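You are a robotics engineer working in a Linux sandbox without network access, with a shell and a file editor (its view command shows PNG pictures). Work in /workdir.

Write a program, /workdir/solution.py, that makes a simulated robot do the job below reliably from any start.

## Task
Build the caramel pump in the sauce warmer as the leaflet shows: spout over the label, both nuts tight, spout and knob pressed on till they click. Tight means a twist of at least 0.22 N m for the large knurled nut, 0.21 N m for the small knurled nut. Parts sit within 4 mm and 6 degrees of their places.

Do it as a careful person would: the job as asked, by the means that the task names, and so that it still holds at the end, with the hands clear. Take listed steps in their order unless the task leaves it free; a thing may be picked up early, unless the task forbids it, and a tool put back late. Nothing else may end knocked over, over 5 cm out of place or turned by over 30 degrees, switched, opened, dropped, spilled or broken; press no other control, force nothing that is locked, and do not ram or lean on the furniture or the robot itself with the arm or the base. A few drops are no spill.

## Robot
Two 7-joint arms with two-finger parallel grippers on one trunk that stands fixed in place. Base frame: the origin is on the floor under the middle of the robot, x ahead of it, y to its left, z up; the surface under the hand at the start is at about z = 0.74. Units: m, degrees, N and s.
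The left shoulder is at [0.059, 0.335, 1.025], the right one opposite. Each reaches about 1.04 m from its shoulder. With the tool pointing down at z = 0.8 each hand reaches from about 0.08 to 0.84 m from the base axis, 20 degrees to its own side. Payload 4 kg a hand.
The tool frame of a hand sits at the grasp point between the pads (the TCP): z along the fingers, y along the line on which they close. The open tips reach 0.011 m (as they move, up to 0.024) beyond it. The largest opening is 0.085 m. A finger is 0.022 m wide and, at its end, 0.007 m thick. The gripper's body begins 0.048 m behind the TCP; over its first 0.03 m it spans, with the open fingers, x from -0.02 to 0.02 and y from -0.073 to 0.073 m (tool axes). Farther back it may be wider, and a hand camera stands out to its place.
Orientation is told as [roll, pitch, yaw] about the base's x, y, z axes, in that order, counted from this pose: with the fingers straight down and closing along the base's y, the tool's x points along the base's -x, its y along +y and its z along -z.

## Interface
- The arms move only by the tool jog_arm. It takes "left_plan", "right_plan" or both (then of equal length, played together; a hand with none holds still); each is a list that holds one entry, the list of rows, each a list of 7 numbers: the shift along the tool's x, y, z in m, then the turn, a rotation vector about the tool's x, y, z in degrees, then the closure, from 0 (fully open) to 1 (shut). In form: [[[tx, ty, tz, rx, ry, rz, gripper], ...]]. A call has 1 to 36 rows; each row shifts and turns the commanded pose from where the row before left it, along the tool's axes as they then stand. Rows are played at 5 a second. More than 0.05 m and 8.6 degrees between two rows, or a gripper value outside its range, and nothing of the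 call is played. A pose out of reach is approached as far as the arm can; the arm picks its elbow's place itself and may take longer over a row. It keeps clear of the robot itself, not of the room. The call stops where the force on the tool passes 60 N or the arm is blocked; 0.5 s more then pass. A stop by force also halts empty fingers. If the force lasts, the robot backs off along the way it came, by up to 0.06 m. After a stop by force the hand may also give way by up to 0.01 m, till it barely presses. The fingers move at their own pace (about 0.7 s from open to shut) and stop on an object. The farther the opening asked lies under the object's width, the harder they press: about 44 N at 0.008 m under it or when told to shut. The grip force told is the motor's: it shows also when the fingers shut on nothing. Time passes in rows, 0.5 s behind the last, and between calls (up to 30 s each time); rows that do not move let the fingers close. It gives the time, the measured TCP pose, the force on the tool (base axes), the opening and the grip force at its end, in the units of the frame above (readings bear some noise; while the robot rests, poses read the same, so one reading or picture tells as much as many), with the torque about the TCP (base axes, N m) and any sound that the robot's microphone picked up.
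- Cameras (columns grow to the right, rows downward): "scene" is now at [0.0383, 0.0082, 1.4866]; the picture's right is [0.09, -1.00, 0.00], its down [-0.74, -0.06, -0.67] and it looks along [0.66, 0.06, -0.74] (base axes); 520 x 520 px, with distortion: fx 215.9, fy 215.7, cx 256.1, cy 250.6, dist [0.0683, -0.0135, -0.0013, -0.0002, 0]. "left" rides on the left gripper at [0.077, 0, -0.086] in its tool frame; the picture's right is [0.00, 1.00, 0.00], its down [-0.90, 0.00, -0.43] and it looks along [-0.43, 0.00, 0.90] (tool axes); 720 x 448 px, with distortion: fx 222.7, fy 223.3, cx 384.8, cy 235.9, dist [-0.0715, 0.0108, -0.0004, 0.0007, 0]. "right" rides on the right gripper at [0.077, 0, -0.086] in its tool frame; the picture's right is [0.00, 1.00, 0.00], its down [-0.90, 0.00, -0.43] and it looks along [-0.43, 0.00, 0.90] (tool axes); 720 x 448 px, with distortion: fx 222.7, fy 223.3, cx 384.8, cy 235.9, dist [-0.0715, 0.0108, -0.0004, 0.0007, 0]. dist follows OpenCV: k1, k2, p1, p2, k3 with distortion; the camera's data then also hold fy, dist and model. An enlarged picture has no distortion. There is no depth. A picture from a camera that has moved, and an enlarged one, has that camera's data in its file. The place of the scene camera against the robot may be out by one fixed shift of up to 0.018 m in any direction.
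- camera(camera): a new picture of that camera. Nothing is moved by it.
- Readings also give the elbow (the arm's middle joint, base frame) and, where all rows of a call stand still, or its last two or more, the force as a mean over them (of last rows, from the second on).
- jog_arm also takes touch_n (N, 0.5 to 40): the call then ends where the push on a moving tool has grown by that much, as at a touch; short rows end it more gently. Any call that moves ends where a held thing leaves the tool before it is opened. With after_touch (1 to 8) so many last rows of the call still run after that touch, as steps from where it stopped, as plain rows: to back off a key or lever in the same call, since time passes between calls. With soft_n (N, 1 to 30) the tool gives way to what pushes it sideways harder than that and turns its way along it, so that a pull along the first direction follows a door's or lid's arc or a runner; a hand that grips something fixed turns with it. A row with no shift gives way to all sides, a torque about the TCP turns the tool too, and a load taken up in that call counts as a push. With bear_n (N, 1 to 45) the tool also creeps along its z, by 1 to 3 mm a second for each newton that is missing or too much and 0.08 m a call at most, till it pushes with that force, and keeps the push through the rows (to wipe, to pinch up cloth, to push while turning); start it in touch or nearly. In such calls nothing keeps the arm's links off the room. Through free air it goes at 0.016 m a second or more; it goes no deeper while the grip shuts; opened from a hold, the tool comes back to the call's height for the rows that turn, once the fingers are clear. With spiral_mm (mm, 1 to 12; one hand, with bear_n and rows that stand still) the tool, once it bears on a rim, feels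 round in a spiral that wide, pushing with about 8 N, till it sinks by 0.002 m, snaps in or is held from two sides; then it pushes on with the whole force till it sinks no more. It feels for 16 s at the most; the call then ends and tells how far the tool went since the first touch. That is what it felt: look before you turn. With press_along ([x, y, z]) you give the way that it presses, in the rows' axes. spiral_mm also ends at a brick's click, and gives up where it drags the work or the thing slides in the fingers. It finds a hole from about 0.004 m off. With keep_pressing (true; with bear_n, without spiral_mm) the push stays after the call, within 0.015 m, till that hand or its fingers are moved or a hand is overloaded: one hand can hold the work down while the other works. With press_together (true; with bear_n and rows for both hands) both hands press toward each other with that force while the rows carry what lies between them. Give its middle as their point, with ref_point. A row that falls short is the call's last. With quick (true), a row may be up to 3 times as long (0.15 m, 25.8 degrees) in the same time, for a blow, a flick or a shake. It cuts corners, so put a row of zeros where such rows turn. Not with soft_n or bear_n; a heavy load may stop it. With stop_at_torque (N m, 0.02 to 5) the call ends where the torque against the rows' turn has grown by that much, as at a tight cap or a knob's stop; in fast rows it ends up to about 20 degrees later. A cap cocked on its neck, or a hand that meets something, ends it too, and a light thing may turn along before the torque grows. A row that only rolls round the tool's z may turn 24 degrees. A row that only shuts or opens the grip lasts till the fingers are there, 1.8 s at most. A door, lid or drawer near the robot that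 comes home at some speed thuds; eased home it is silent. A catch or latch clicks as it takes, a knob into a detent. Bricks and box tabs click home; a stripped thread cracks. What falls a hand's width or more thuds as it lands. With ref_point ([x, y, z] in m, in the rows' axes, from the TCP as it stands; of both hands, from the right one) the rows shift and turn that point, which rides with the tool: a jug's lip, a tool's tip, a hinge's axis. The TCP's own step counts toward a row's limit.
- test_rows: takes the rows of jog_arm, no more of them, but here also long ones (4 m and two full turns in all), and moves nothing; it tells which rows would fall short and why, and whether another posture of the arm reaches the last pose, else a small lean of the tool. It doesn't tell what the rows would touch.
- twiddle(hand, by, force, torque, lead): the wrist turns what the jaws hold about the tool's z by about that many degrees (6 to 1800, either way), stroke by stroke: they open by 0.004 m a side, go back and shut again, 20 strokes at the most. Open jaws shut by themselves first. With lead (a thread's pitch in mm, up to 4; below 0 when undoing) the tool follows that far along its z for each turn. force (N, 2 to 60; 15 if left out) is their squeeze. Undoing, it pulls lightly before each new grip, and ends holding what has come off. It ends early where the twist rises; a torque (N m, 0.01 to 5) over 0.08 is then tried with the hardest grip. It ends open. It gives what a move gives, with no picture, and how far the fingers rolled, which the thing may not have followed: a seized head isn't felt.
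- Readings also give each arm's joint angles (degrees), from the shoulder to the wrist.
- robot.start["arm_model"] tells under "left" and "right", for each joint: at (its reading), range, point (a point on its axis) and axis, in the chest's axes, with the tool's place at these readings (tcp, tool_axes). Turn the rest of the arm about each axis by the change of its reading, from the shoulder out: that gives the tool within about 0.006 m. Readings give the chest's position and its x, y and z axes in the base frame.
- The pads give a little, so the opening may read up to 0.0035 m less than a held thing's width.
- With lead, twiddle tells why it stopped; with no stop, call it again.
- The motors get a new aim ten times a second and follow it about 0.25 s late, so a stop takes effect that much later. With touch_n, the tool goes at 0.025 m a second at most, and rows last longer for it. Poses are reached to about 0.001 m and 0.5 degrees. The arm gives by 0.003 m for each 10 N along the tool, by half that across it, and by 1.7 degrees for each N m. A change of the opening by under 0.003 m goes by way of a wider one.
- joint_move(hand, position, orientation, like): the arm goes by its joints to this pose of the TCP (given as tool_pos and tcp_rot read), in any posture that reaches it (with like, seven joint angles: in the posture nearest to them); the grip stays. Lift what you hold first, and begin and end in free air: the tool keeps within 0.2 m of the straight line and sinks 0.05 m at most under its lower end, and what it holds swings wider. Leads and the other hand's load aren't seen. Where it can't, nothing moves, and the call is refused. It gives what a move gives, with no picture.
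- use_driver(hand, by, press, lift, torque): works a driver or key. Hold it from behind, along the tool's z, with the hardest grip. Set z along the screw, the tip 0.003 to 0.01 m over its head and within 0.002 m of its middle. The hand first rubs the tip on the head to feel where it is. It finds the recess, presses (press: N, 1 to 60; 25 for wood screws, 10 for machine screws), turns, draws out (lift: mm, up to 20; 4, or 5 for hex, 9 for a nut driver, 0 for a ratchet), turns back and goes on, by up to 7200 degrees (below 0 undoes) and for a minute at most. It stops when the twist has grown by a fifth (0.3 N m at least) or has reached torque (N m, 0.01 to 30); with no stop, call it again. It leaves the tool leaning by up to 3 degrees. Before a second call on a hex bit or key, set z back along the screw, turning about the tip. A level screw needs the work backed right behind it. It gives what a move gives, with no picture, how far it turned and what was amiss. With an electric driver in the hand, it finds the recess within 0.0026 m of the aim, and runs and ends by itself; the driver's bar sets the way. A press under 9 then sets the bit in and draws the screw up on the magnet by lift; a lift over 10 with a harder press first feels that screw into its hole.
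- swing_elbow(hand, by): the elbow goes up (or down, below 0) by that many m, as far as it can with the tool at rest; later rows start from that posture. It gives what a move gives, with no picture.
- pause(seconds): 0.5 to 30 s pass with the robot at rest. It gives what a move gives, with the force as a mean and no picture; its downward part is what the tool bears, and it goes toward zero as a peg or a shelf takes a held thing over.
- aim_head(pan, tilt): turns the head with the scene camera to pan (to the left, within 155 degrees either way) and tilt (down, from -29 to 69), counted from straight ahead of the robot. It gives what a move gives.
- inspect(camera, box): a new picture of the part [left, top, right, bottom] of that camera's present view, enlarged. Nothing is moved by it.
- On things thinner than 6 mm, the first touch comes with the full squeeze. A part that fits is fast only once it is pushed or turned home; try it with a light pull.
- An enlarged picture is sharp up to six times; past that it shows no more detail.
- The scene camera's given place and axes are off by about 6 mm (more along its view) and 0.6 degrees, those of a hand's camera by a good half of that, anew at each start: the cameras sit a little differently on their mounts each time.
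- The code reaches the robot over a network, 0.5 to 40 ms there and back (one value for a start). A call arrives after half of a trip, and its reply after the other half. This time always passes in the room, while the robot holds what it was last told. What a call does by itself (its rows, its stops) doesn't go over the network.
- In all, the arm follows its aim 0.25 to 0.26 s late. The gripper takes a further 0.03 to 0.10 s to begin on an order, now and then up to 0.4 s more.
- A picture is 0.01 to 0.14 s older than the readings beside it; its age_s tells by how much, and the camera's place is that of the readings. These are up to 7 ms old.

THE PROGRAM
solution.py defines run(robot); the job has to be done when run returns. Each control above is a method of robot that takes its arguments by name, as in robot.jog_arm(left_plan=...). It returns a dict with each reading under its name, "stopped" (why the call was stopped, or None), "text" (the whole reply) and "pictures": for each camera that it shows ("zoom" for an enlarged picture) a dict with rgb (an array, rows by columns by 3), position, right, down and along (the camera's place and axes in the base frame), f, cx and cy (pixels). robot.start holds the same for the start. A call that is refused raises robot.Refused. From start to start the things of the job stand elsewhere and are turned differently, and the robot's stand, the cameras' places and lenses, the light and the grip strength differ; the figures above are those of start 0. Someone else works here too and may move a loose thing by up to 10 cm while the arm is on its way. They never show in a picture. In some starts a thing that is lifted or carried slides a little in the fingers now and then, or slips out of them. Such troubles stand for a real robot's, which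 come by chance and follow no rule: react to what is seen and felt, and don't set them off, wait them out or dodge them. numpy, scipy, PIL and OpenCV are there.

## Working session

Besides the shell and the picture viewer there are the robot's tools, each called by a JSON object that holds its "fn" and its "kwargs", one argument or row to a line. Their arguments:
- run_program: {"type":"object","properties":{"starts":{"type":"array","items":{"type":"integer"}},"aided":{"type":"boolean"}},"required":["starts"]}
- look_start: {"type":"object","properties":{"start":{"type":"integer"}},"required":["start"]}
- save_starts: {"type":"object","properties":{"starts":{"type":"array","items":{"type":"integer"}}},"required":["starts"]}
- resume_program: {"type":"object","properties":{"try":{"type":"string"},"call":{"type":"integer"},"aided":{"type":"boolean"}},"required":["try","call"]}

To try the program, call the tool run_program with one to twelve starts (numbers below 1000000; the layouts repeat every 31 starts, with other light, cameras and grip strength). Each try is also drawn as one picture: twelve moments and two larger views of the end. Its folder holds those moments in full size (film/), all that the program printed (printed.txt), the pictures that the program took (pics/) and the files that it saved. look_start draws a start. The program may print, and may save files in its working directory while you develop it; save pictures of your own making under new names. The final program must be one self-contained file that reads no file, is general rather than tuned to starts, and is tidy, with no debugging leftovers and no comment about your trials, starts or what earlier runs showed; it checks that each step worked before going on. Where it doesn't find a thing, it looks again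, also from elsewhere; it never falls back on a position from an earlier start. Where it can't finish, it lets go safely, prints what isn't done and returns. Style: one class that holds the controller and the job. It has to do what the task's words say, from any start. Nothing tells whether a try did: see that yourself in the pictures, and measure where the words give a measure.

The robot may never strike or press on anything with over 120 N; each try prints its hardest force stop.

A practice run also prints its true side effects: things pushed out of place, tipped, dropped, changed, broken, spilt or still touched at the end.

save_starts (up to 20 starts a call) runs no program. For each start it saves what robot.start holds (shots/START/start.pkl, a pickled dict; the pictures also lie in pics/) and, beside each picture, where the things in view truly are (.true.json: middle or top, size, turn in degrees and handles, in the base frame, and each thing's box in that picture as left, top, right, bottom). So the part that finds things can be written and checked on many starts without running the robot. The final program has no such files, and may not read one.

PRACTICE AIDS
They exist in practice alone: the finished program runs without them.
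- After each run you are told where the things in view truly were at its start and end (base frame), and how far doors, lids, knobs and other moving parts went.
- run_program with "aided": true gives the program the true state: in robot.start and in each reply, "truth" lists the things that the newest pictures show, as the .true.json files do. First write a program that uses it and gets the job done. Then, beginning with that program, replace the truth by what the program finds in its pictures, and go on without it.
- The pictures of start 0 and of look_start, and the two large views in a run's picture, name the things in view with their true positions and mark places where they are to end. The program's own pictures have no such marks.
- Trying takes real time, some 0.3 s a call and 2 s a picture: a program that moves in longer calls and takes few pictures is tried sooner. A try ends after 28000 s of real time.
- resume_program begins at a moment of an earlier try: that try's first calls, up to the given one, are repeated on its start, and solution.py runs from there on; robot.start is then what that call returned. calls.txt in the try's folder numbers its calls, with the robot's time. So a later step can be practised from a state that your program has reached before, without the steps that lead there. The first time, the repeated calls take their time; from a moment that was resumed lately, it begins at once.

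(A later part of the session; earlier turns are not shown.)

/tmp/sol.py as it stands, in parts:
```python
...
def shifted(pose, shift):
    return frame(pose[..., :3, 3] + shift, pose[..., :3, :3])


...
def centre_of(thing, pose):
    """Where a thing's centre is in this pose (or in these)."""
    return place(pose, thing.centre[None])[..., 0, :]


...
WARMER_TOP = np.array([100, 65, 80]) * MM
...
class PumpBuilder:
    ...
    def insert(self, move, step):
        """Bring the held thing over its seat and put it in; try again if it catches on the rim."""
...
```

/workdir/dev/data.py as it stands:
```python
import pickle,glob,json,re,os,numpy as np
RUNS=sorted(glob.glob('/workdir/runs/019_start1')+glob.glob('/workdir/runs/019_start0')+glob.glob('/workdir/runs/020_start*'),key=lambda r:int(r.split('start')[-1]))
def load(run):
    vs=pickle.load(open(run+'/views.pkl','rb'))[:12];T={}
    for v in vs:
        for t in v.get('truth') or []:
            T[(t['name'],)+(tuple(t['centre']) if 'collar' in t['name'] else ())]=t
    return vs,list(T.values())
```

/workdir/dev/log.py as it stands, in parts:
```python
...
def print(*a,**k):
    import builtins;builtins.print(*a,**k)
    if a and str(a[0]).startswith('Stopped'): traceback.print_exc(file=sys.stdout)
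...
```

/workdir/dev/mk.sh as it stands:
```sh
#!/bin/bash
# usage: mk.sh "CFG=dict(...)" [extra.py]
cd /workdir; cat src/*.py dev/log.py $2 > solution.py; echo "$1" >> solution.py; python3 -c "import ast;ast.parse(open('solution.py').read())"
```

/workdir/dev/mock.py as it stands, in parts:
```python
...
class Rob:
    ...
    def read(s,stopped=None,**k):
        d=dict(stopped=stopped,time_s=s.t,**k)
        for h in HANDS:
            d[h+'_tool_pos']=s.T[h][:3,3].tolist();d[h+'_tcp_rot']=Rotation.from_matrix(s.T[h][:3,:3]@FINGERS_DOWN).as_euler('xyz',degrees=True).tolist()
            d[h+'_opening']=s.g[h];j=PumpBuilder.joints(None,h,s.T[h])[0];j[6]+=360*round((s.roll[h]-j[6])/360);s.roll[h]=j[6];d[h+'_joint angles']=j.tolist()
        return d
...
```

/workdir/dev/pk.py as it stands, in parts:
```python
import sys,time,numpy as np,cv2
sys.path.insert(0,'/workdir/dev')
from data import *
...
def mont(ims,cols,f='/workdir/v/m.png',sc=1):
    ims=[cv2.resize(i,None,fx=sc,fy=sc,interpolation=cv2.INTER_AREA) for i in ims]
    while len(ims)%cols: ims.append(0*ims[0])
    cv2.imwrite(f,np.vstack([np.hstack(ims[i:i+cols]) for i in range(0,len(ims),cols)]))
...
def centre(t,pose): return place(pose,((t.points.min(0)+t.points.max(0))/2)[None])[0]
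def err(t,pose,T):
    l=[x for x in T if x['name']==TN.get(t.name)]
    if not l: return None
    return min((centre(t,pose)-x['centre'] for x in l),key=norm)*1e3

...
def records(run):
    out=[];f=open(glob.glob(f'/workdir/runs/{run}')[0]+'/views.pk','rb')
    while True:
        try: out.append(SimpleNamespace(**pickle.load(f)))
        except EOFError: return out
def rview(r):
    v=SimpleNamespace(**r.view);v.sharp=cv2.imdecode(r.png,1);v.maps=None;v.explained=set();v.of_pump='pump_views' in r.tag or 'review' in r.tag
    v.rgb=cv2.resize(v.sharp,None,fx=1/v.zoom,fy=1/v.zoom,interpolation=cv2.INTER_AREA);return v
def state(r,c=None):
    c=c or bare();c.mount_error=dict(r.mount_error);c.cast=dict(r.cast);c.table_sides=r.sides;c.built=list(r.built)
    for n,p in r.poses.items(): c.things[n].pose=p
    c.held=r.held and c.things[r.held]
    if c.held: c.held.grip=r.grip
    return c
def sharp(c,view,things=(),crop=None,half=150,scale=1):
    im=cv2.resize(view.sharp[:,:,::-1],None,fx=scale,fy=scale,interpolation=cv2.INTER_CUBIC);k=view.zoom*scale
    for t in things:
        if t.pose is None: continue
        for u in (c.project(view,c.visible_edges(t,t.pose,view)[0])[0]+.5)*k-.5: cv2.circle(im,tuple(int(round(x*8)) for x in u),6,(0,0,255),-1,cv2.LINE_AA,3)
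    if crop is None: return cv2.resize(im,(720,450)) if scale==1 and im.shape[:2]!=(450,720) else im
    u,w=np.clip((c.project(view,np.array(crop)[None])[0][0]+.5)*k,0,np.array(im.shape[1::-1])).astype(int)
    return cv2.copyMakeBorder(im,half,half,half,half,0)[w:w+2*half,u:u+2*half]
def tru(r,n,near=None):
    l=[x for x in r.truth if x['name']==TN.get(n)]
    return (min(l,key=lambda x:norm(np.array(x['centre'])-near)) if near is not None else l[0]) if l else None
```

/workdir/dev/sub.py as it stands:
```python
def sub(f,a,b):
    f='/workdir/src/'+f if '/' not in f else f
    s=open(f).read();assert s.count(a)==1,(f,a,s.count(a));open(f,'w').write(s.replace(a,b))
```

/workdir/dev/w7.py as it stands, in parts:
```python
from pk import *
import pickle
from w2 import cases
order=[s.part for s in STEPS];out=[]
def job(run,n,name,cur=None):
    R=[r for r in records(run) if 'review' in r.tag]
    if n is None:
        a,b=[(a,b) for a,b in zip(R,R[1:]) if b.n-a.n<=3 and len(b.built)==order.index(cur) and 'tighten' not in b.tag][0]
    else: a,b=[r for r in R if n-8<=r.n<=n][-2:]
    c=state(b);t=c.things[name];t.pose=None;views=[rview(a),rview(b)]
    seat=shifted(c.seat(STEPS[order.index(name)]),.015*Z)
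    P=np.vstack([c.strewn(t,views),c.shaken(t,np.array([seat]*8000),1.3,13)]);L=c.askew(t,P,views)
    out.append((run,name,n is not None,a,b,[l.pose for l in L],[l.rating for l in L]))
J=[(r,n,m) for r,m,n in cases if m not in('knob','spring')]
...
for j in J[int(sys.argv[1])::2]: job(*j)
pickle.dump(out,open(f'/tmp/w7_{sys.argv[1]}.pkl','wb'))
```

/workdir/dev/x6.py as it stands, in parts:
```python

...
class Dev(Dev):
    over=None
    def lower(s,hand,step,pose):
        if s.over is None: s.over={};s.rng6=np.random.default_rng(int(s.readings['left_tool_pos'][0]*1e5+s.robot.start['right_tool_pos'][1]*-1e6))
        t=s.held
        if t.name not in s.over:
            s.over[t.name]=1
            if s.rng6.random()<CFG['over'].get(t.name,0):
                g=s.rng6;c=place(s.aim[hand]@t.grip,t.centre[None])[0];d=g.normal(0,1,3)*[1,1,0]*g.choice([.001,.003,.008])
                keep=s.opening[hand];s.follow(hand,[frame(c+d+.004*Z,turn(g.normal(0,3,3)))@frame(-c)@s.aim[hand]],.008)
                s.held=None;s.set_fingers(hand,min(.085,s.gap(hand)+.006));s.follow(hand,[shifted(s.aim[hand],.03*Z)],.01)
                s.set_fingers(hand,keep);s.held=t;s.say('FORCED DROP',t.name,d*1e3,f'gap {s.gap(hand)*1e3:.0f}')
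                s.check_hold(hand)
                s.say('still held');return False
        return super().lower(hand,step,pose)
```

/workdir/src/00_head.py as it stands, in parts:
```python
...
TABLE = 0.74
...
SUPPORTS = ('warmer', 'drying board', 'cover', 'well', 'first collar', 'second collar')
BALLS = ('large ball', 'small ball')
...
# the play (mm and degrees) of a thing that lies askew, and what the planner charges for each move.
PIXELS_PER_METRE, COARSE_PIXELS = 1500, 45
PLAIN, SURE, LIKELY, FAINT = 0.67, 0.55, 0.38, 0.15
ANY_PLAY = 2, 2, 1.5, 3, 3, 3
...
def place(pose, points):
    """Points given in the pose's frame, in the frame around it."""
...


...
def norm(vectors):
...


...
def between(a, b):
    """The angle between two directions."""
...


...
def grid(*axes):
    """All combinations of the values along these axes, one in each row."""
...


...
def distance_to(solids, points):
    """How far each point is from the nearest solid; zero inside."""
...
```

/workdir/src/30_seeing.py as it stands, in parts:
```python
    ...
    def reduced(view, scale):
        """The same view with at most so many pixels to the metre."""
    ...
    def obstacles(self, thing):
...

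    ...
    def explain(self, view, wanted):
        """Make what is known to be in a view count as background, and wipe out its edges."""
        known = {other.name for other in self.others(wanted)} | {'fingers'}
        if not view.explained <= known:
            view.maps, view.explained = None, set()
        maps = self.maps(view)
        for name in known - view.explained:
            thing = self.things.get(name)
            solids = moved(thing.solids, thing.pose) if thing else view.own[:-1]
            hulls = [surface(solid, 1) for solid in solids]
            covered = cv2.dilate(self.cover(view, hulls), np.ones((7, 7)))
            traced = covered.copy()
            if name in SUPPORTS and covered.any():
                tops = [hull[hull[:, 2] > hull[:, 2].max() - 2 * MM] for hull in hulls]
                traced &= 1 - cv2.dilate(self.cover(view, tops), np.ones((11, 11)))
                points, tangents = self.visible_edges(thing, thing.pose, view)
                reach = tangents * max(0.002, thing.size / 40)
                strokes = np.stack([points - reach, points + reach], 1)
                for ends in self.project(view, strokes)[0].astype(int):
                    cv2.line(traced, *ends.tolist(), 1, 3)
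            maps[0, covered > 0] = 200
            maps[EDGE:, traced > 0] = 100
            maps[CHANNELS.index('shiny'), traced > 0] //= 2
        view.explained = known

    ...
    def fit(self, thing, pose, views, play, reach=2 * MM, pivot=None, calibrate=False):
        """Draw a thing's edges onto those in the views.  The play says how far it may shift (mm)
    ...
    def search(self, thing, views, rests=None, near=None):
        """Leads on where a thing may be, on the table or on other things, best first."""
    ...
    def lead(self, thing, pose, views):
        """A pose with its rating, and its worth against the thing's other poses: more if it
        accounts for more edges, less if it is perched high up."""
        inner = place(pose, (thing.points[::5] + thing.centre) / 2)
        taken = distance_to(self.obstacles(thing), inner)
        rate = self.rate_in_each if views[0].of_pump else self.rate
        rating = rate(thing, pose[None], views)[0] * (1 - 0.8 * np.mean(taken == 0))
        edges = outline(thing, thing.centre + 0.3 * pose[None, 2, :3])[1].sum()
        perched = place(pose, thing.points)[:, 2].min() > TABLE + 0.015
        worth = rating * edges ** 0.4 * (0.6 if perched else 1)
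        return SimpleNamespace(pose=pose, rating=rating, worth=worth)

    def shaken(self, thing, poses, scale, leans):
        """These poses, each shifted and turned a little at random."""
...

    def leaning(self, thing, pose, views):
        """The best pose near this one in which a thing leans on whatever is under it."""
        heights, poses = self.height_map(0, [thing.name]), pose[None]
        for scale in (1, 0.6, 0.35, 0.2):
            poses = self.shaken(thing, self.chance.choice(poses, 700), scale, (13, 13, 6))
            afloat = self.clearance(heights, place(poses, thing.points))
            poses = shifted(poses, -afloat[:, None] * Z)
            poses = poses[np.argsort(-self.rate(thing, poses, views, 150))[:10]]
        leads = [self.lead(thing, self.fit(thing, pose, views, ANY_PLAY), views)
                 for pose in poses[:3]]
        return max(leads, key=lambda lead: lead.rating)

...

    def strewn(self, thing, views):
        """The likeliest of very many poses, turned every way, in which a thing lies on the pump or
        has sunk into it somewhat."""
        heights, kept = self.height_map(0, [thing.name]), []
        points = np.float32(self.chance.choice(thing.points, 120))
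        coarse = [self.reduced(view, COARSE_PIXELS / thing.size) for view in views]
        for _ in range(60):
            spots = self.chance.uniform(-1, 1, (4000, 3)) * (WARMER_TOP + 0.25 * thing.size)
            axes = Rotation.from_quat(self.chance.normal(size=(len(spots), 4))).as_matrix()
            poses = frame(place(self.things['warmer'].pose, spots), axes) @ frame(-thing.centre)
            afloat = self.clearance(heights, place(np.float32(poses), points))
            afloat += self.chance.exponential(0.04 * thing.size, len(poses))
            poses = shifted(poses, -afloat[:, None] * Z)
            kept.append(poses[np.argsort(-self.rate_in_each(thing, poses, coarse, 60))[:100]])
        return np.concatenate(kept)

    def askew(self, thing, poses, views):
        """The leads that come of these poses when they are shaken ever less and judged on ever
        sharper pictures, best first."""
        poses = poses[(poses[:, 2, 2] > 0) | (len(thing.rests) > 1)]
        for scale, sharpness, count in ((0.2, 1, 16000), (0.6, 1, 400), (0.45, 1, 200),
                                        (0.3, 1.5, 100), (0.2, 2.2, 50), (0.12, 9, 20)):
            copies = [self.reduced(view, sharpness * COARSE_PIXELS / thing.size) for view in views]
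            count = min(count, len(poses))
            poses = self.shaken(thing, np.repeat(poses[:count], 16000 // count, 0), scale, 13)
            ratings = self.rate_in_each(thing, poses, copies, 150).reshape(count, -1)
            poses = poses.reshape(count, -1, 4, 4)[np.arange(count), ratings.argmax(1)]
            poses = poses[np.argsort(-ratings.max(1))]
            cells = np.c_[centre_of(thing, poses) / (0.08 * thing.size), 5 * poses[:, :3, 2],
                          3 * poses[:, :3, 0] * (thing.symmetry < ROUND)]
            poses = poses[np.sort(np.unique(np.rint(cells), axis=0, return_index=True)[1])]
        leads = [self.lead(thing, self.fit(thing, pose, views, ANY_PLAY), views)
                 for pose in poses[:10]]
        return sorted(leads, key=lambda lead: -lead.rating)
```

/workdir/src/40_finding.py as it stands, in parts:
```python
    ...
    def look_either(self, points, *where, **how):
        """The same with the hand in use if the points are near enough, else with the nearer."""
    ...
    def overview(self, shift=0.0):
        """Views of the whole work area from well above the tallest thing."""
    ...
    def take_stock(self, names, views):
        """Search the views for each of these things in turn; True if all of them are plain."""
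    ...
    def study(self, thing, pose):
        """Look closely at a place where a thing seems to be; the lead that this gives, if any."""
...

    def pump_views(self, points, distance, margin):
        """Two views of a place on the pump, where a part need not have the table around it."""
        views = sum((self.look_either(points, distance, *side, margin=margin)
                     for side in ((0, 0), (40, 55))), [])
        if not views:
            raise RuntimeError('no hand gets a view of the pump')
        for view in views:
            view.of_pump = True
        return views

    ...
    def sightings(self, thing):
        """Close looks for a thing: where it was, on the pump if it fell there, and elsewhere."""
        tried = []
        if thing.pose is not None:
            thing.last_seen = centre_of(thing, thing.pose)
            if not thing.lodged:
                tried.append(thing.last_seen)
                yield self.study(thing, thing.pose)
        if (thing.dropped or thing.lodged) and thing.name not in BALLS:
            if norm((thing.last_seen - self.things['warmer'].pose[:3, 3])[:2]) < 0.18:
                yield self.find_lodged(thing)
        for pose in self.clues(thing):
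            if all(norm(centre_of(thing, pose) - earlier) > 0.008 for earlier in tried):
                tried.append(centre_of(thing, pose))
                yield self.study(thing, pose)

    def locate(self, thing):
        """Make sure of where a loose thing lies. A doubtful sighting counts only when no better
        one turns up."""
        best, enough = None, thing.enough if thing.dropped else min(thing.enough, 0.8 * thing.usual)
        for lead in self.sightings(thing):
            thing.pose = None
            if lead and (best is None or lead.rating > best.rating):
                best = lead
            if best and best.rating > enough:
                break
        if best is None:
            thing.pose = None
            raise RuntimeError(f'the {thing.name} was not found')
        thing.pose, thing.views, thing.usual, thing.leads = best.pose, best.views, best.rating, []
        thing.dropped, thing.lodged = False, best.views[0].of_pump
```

View /workdir/v/m.png

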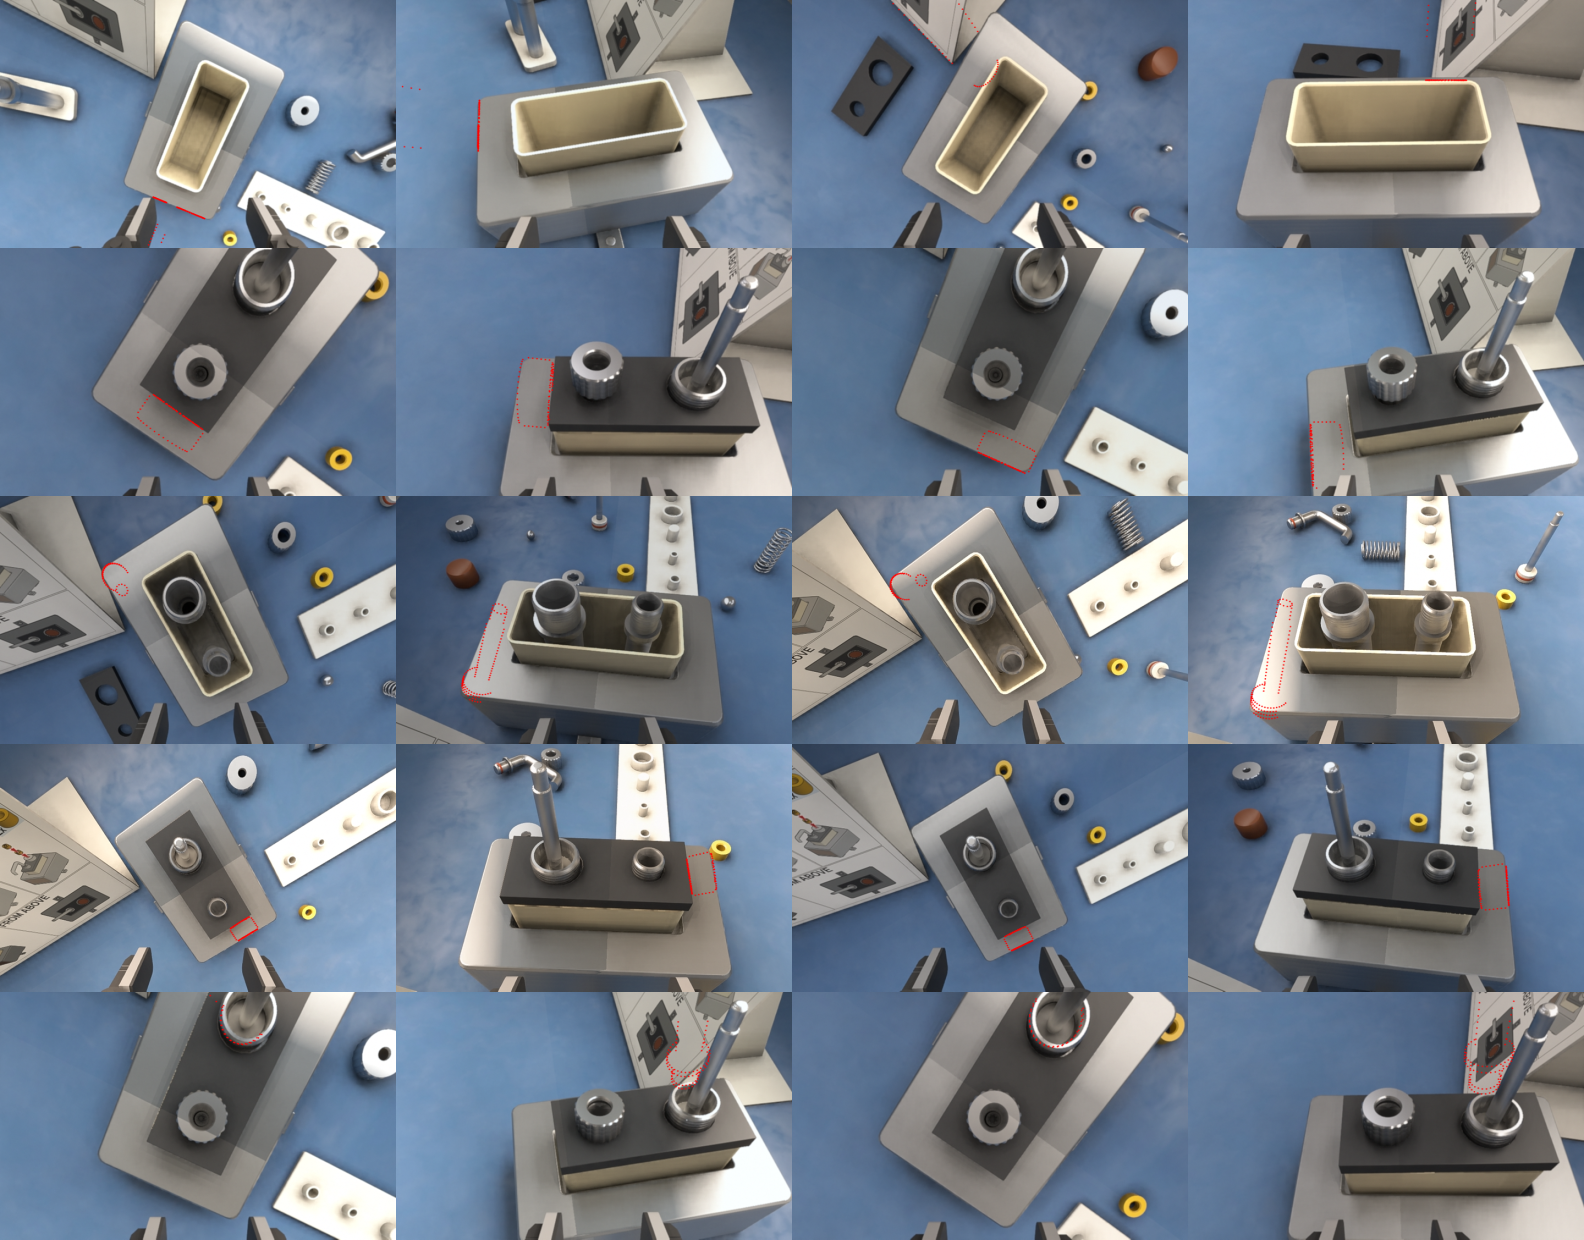

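```bash
cd /workdir; python3 - <<'E'
import sys;sys.path.insert(0,'/workdir/dev')
from sub import sub
sub('30_seeing.py',"""            traced = covered.copy()
            if name in SUPPORTS and covered.any():
""","""            of_pump = view.of_pump and name in ('warmer', *self.built)
            traced = 0 * covered if of_pump else covered.copy()
            if (of_pump or name in SUPPORTS) and covered.any():
""")
sub('30_seeing.py',"""    def strewn(self, thing, views):
""","""    def coarse(self, thing, views, sharpness=1):
        \"\"\"Copies of the views in which a thing is a few pixels wide and all else is explained.\"\"\"
        copies = [self.reduced(view, sharpness * COARSE_PIXELS / thing.size) for view in views]
        for view in copies:
            self.explain(view, thing)
        return copies

    def strewn(self, thing, views):
""")
sub('30_seeing.py',"""        coarse = [self.reduced(view, COARSE_PIXELS / thing.size) for view in views]
""","""        copies = self.coarse(thing, views)
""")
sub('30_seeing.py',"poses, coarse, 60)","poses, copies, 60)")
sub('30_seeing.py',"""            copies = [self.reduced(view, sharpness * COARSE_PIXELS / thing.size) for view in views]
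            count = min(count, len(poses))
""","""            copies, count = self.coarse(thing, views, sharpness), min(count, len(poses))
""")
sub('30_seeing.py',"""        leads = [self.lead(thing, self.fit(thing, pose, views, ANY_PLAY), views)
                 for pose in poses[:10]]
""","""        leads = [self.lead(thing, self.fit(thing, pose, views, ANY_PLAY), copies)
                 for pose in poses[:10]]
""")
sub('30_seeing.py',"""        taken = distance_to(self.obstacles(thing), inner)
""","""        taken = distance_to(self.obstacles(thing), inner) + (thing.name == 'cover')
""") if 0 else None
sub('00_head.py',"PIXELS_PER_METRE, COARSE_PIXELS = 1500, 45","PIXELS_PER_METRE, COARSE_PIXELS = 1500, 55")
f=open('/workdir/src/40_finding.py').read();i=f.index("    def pump_views(self");j=f.index("    def locate(self")
f=f[:i]+'''    def pump_views(self, points, distance, margin, sides=(55,)):
        """Views of a place on the pump from above and from these sides; a part need not have the
        table around it there."""
        angles_of_view = [(0, 0)] + [(40, bearing) for bearing in sides]
        views = sum((self.look_either(points, distance, *angle, margin=margin)
                     for angle in angles_of_view), [])
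        if not views:
            raise RuntimeError('no hand gets a view of the pump')
        for view in views:
            view.of_pump = True
        return views

    def find_lodged(self, thing, guess):
        """Look for a part that is caught on the pump, from afar and then from close by."""
        top = place(self.things['warmer'].pose, grid((-1, 1), (-1, 1), (1, 1.6)) * WARMER_TOP)
        views = self.pump_views(top, 0.3, 0.5 * thing.size, (55, -40))
        poses = self.strewn(thing, views)
        if guess is not None:
            poses = np.vstack([poses, self.shaken(thing, np.array([guess] * 8000), 1.3, 13)])
        leads = self.askew(thing, poses, views)
        if leads[0].rating < LIKELY:
            return None
        thing.pose = leads[0].pose
        points = place(thing.pose, thing.points)
        views = self.pump_views(points, 0.17 + 0.5 * thing.size, 0.04, (55, -40))
        best = self.askew(thing, np.array([lead.pose for lead in leads]), views)[0]
        best.views = views
        return best if best.rating > 0.9 * SURE else None

    def sightings(self, thing):
        """Close looks for a thing: where it was, near there, on the pump if it fell there, and
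        then anywhere."""
        tried, guess = [], thing.pose

        def studies(leads):
            for pose in (lead.pose for lead in leads if lead.rating > FAINT):
                if all(norm(centre_of(thing, pose) - earlier) > 0.008 for earlier in tried):
                    tried.append(centre_of(thing, pose))
                    yield self.study(thing, pose)

        if guess is not None:
            thing.last_seen = centre_of(thing, guess)
            yield from studies([SimpleNamespace(pose=guess, rating=not thing.lodged)])
        if thing.last_seen is not None:
            area = thing.last_seen * [1, 1, 0] + grid((-0.13, 0.13), (-0.13, 0.13), [TABLE])
            yield from studies(self.search(thing, self.look_either(area, 0.4))[:2])
        if (thing.dropped or thing.lodged) and thing.name not in BALLS:
            if norm((thing.last_seen - self.things['warmer'].pose[:3, 3])[:2]) < 0.18:
                yield self.find_lodged(thing, guess)
        yield from studies(thing.leads[:4])
        for shift in (0.07, -0.07):
            fixed = 'warmer', 'leaflet', *self.built
            loose = [name for name in self.things if name not in fixed]
            self.take_stock(loose, self.overview(shift))
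            yield from studies(thing.leads[:6])

'''+f[j:]
f=f.replace("""            yield from studies([SimpleNamespace(pose=guess, rating=not thing.lodged)])
""","""            if not thing.lodged:
                tried.append(thing.last_seen)
                yield self.study(thing, guess)
""")
open('/workdir/src/40_finding.py','w').write(f)
E
sed -n '/def explain/,/view.explained = known/p' src/30_seeing.py; cd dev; export OMP_NUM_THREADS=1; (python3 w7.py 0 & python3 w7.py 1; wait); cat > w9.py <<'E'
from pk import *
import pickle
O=sum((pickle.load(open(f'/tmp/w7_{i}.pkl','rb')) for i in(0,1)),[]);O.sort(key=lambda o:(o[2],o[1]))
for run,name,real,a,b,P,R in O:
    c=state(b);t=c.things[name];x=tru(b,name)
    print(run[-3:],name,real,x and x['tilt'],*[f"| {r:.2f} e{norm(centre(t,p)-x['centre'])*1e3 if x else -1:.0f} t{between(p[:3,2],Z):.0f}" for p,r in zip(P[:4],R)])
E
python3 w9.py
```

```text
    def explain(self, view, wanted):
        """Make what is known to be in a view count as background, and wipe out its edges."""
        known = {other.name for other in self.others(wanted)} | {'fingers'}
        if not view.explained <= known:
            view.maps, view.explained = None, set()
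        maps = self.maps(view)
        for name in known - view.explained:
            thing = self.things.get(name)
            solids = moved(thing.solids, thing.pose) if thing else view.own[:-1]
            hulls = [surface(solid, 1) for solid in solids]
            covered = cv2.dilate(self.cover(view, hulls), np.ones((7, 7)))
            of_pump = view.of_pump and name in ('warmer', *self.built)
            traced = 0 * covered if of_pump else covered.copy()
            if (of_pump or name in SUPPORTS) and covered.any():
                tops = [hull[hull[:, 2] > hull[:, 2].max() - 2 * MM] for hull in hulls]
                traced &= 1 - cv2.dilate(self.cover(view, tops), np.ones((11, 11)))
                points, tangents = self.visible_edges(thing, thing.pose, view)
                reach = tangents * max(0.002, thing.size / 40)
                strokes = np.stack([points - reach, points + reach], 1)
                for ends in self.project(view, strokes)[0].astype(int):
                    cv2.line(traced, *ends.tolist(), 1, 3)
            maps[0, covered > 0] = 200
            maps[EDGE:, traced > 0] = 100
            maps[CHANNELS.index('shiny'), traced > 0] //= 2
        view.explained = known
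253 body False None | 0.31 e-1 t60 | 0.30 e-1 t106 | 0.26 e-1 t110 | 0.24 e-1 t110
248 body False None | 0.30 e-1 t58 | 0.17 e-1 t116 | 0.17 e-1 t116 | 0.14 e-1 t111
248 large nut False None | 0.32 e-1 t85 | 0.31 e-1 t107 | 0.29 e-1 t103 | 0.24 e-1 t98
253 large nut False None | 0.32 e-1 t75 | 0.31 e-1 t79 | 0.24 e-1 t105 | 0.11 e-1 t17
248 plunger False None | 0.33 e-1 t53 | 0.32 e-1 t52 | 0.30 e-1 t55 | 0.29 e-1 t39
253 plunger False None | 0.33 e-1 t38 | 0.09 e-1 t28 | 0.09 e-1 t27 | 0.08 e-1 t31
253 small nut False None | 0.15 e-1 t106 | 0.14 e-1 t107 | 0.14 e-1 t107 | 0.14 e-1 t106
248 small nut False None | 0.27 e-1 t44 | 0.26 e-1 t136 | 0.21 e-1 t108 | 0.20 e-1 t121
253 spout False None | 0.30 e-1 t21 | 0.27 e-1 t10 | 0.24 e-1 t25 | 0.22 e-1 t16
248 spout False None | 0.32 e-1 t24 | 0.27 e-1 t37 | 0.26 e-1 t14 | 0.24 e-1 t93
258 body True 139 | 0.38 e91 t95 | 0.38 e95 t90 | 0.37 e92 t92 | 0.37 e92 t92
260 body True 56 | 0.64 e86 t99 | 0.59 e86 t98 | 0.58 e87 t99 | 0.58 e88 t98
267 cover True 35 | 0.43 e0 t35 | 0.43 e1 t35 | 0.41 e14 t48 | 0.38 e16 t48
264 large nut True 157 | 0.70 e1 t159 | 0.69 e1 t161 | 0.69 e3 t163 | 0.69 e1 t159
261 plunger True 135 | 0.51 e2 t136 | 0.49 e3 t137 | 0.45 e70 t9 | 0.45 e69 t4
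265 plunger True 94 | 0.34 e199 t31 | 0.33 e215 t24 | 0.33 e209 t21 | 0.32 e211 t28
266 small nut True 90 | 0.70 e1 t90 | 0.69 e1 t90 | 0.68 e1 t90 | 0.68 e1 t90
259 well True 79 | 0.65 e6 t80 | 0.64 e5 t79 | 0.61 e7 t83 | 0.61 e14 t99
260 well True 35 | 0.77 e1 t35 | 0.74 e4 t34 | 0.68 e9 t33 | 0.68 e11 t33
```

```bash
cd /workdir; python3 - <<'E'
import sys;sys.path.insert(0,'/workdir/dev')
from sub import sub
sub('40_finding.py',"""        if leads[0].rating < LIKELY:
            return None
""","""        if leads[0].rating < 2 * FAINT:
            return None
""")
sub('40_finding.py',"""        best.views = views
        return best if best.rating > 0.9 * SURE else None
""","""        if best.rating < LIKELY:
            return None
        best.views, best.rating = views, best.rating * SURE / LIKELY
        return best
""")
sub('40_finding.py',"""        \"\"\"Look for a part that is caught on the pump, from afar and then from close by.\"\"\"
""","""        \"\"\"Look for a part that is caught on the pump, from afar and then from close by.  The pump's
        own edges hide some of its outline, so a likely sighting counts as a sure one there.\"\"\"
""")
E
cd dev; cat > w8.py <<'E'
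from pk import *
import pickle
O=sum((pickle.load(open(f'/tmp/w7_{i}.pkl','rb')) for i in(0,1)),[]);O.sort(key=lambda o:(o[2],o[1]));ims=[]
for run,name,real,a,b,P,R in O:
    if not real or name!='body': continue
    c=state(b);t=c.things[name];t.pose=P[0];ims+=[sharp(c,rview(r),[t]) for r in(a,b)];print(run,name,R[0])
mont(ims,2,sc=.8)
E
python3 w8.py
```

```text
034_start258 body 0.3846683523811606
034_start260 body 0.642792242929063
```

View /workdir/v/m.png

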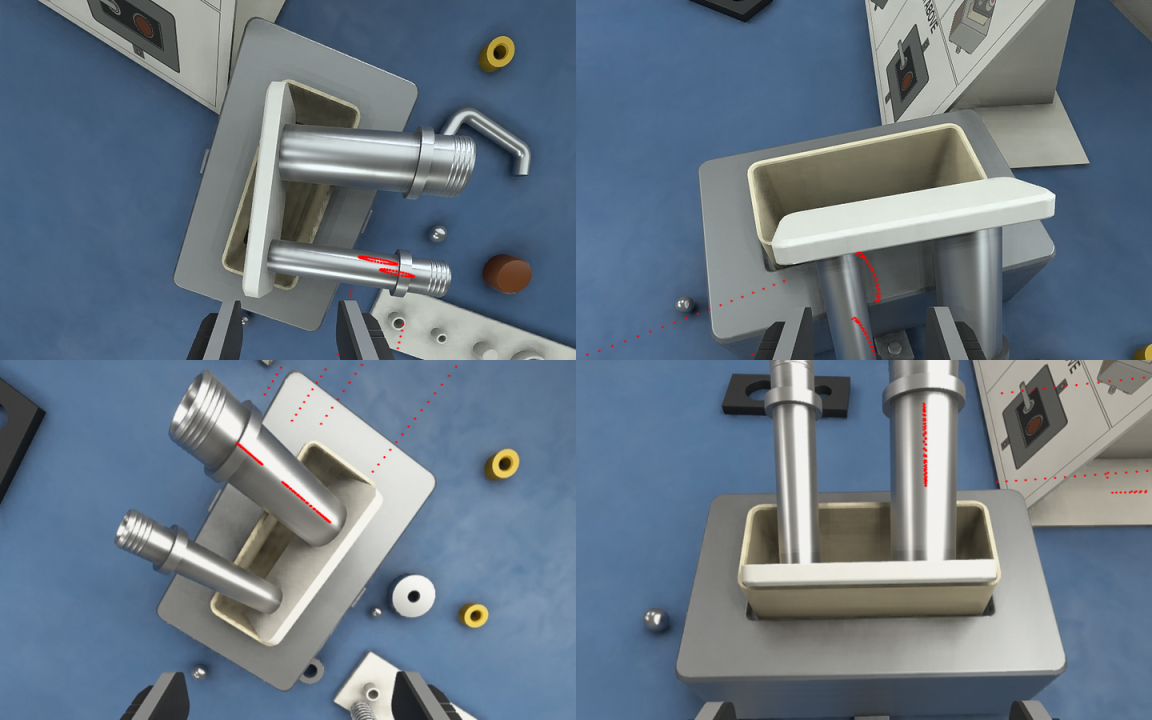

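```bash
cd /workdir; sed -i 's/g.choice(\[.001,.003,.008\])/g.choice([.003,.008,.015])/' dev/x6.py; awk 'length>100' src/*.py; python3 -m pyflakes <(cat src/*.py) 2>/dev/null | head; dev/mk.sh "CFG=dict(limit=1900,peek=0,until='spout',over={'well':.3,'body':.6,'spring':.3,'plunger':.5,'cover':.6,'small nut':.6,'large nut':.6})" dev/x6.py; cd dev; cat > w10.py <<'E'
from pk import *
# flow check of find_lodged and sightings on stored views
R=[r for r in records('034_start266') if 263<=r.n<=271 and 'review' in r.tag][-2:]
c=state(R[-1]);t=c.things['small nut'];t.pose=shifted(t.pose,.015*Z);t.lodged=t.dropped=t.may_lie=True
k=[0]
def le(points,*a,**h):
    k[0]+=1;v=rview(R[k[0]%2]);v.of_pump=False;return [v]
c.look_either=le;t0=time.time();c.locate(t);print(t.usual,t.lodged,err(t,t.pose,R[-1].truth),k,time.time()-t0)
import resource;print(resource.getrusage(0).ru_maxrss//1024)
E
OMP_NUM_THREADS=1 python3 w10.py
```

```text
1.0684119816240538 True [-0.96 -0.22  0.02] [9] 80.82482671737671
194
```

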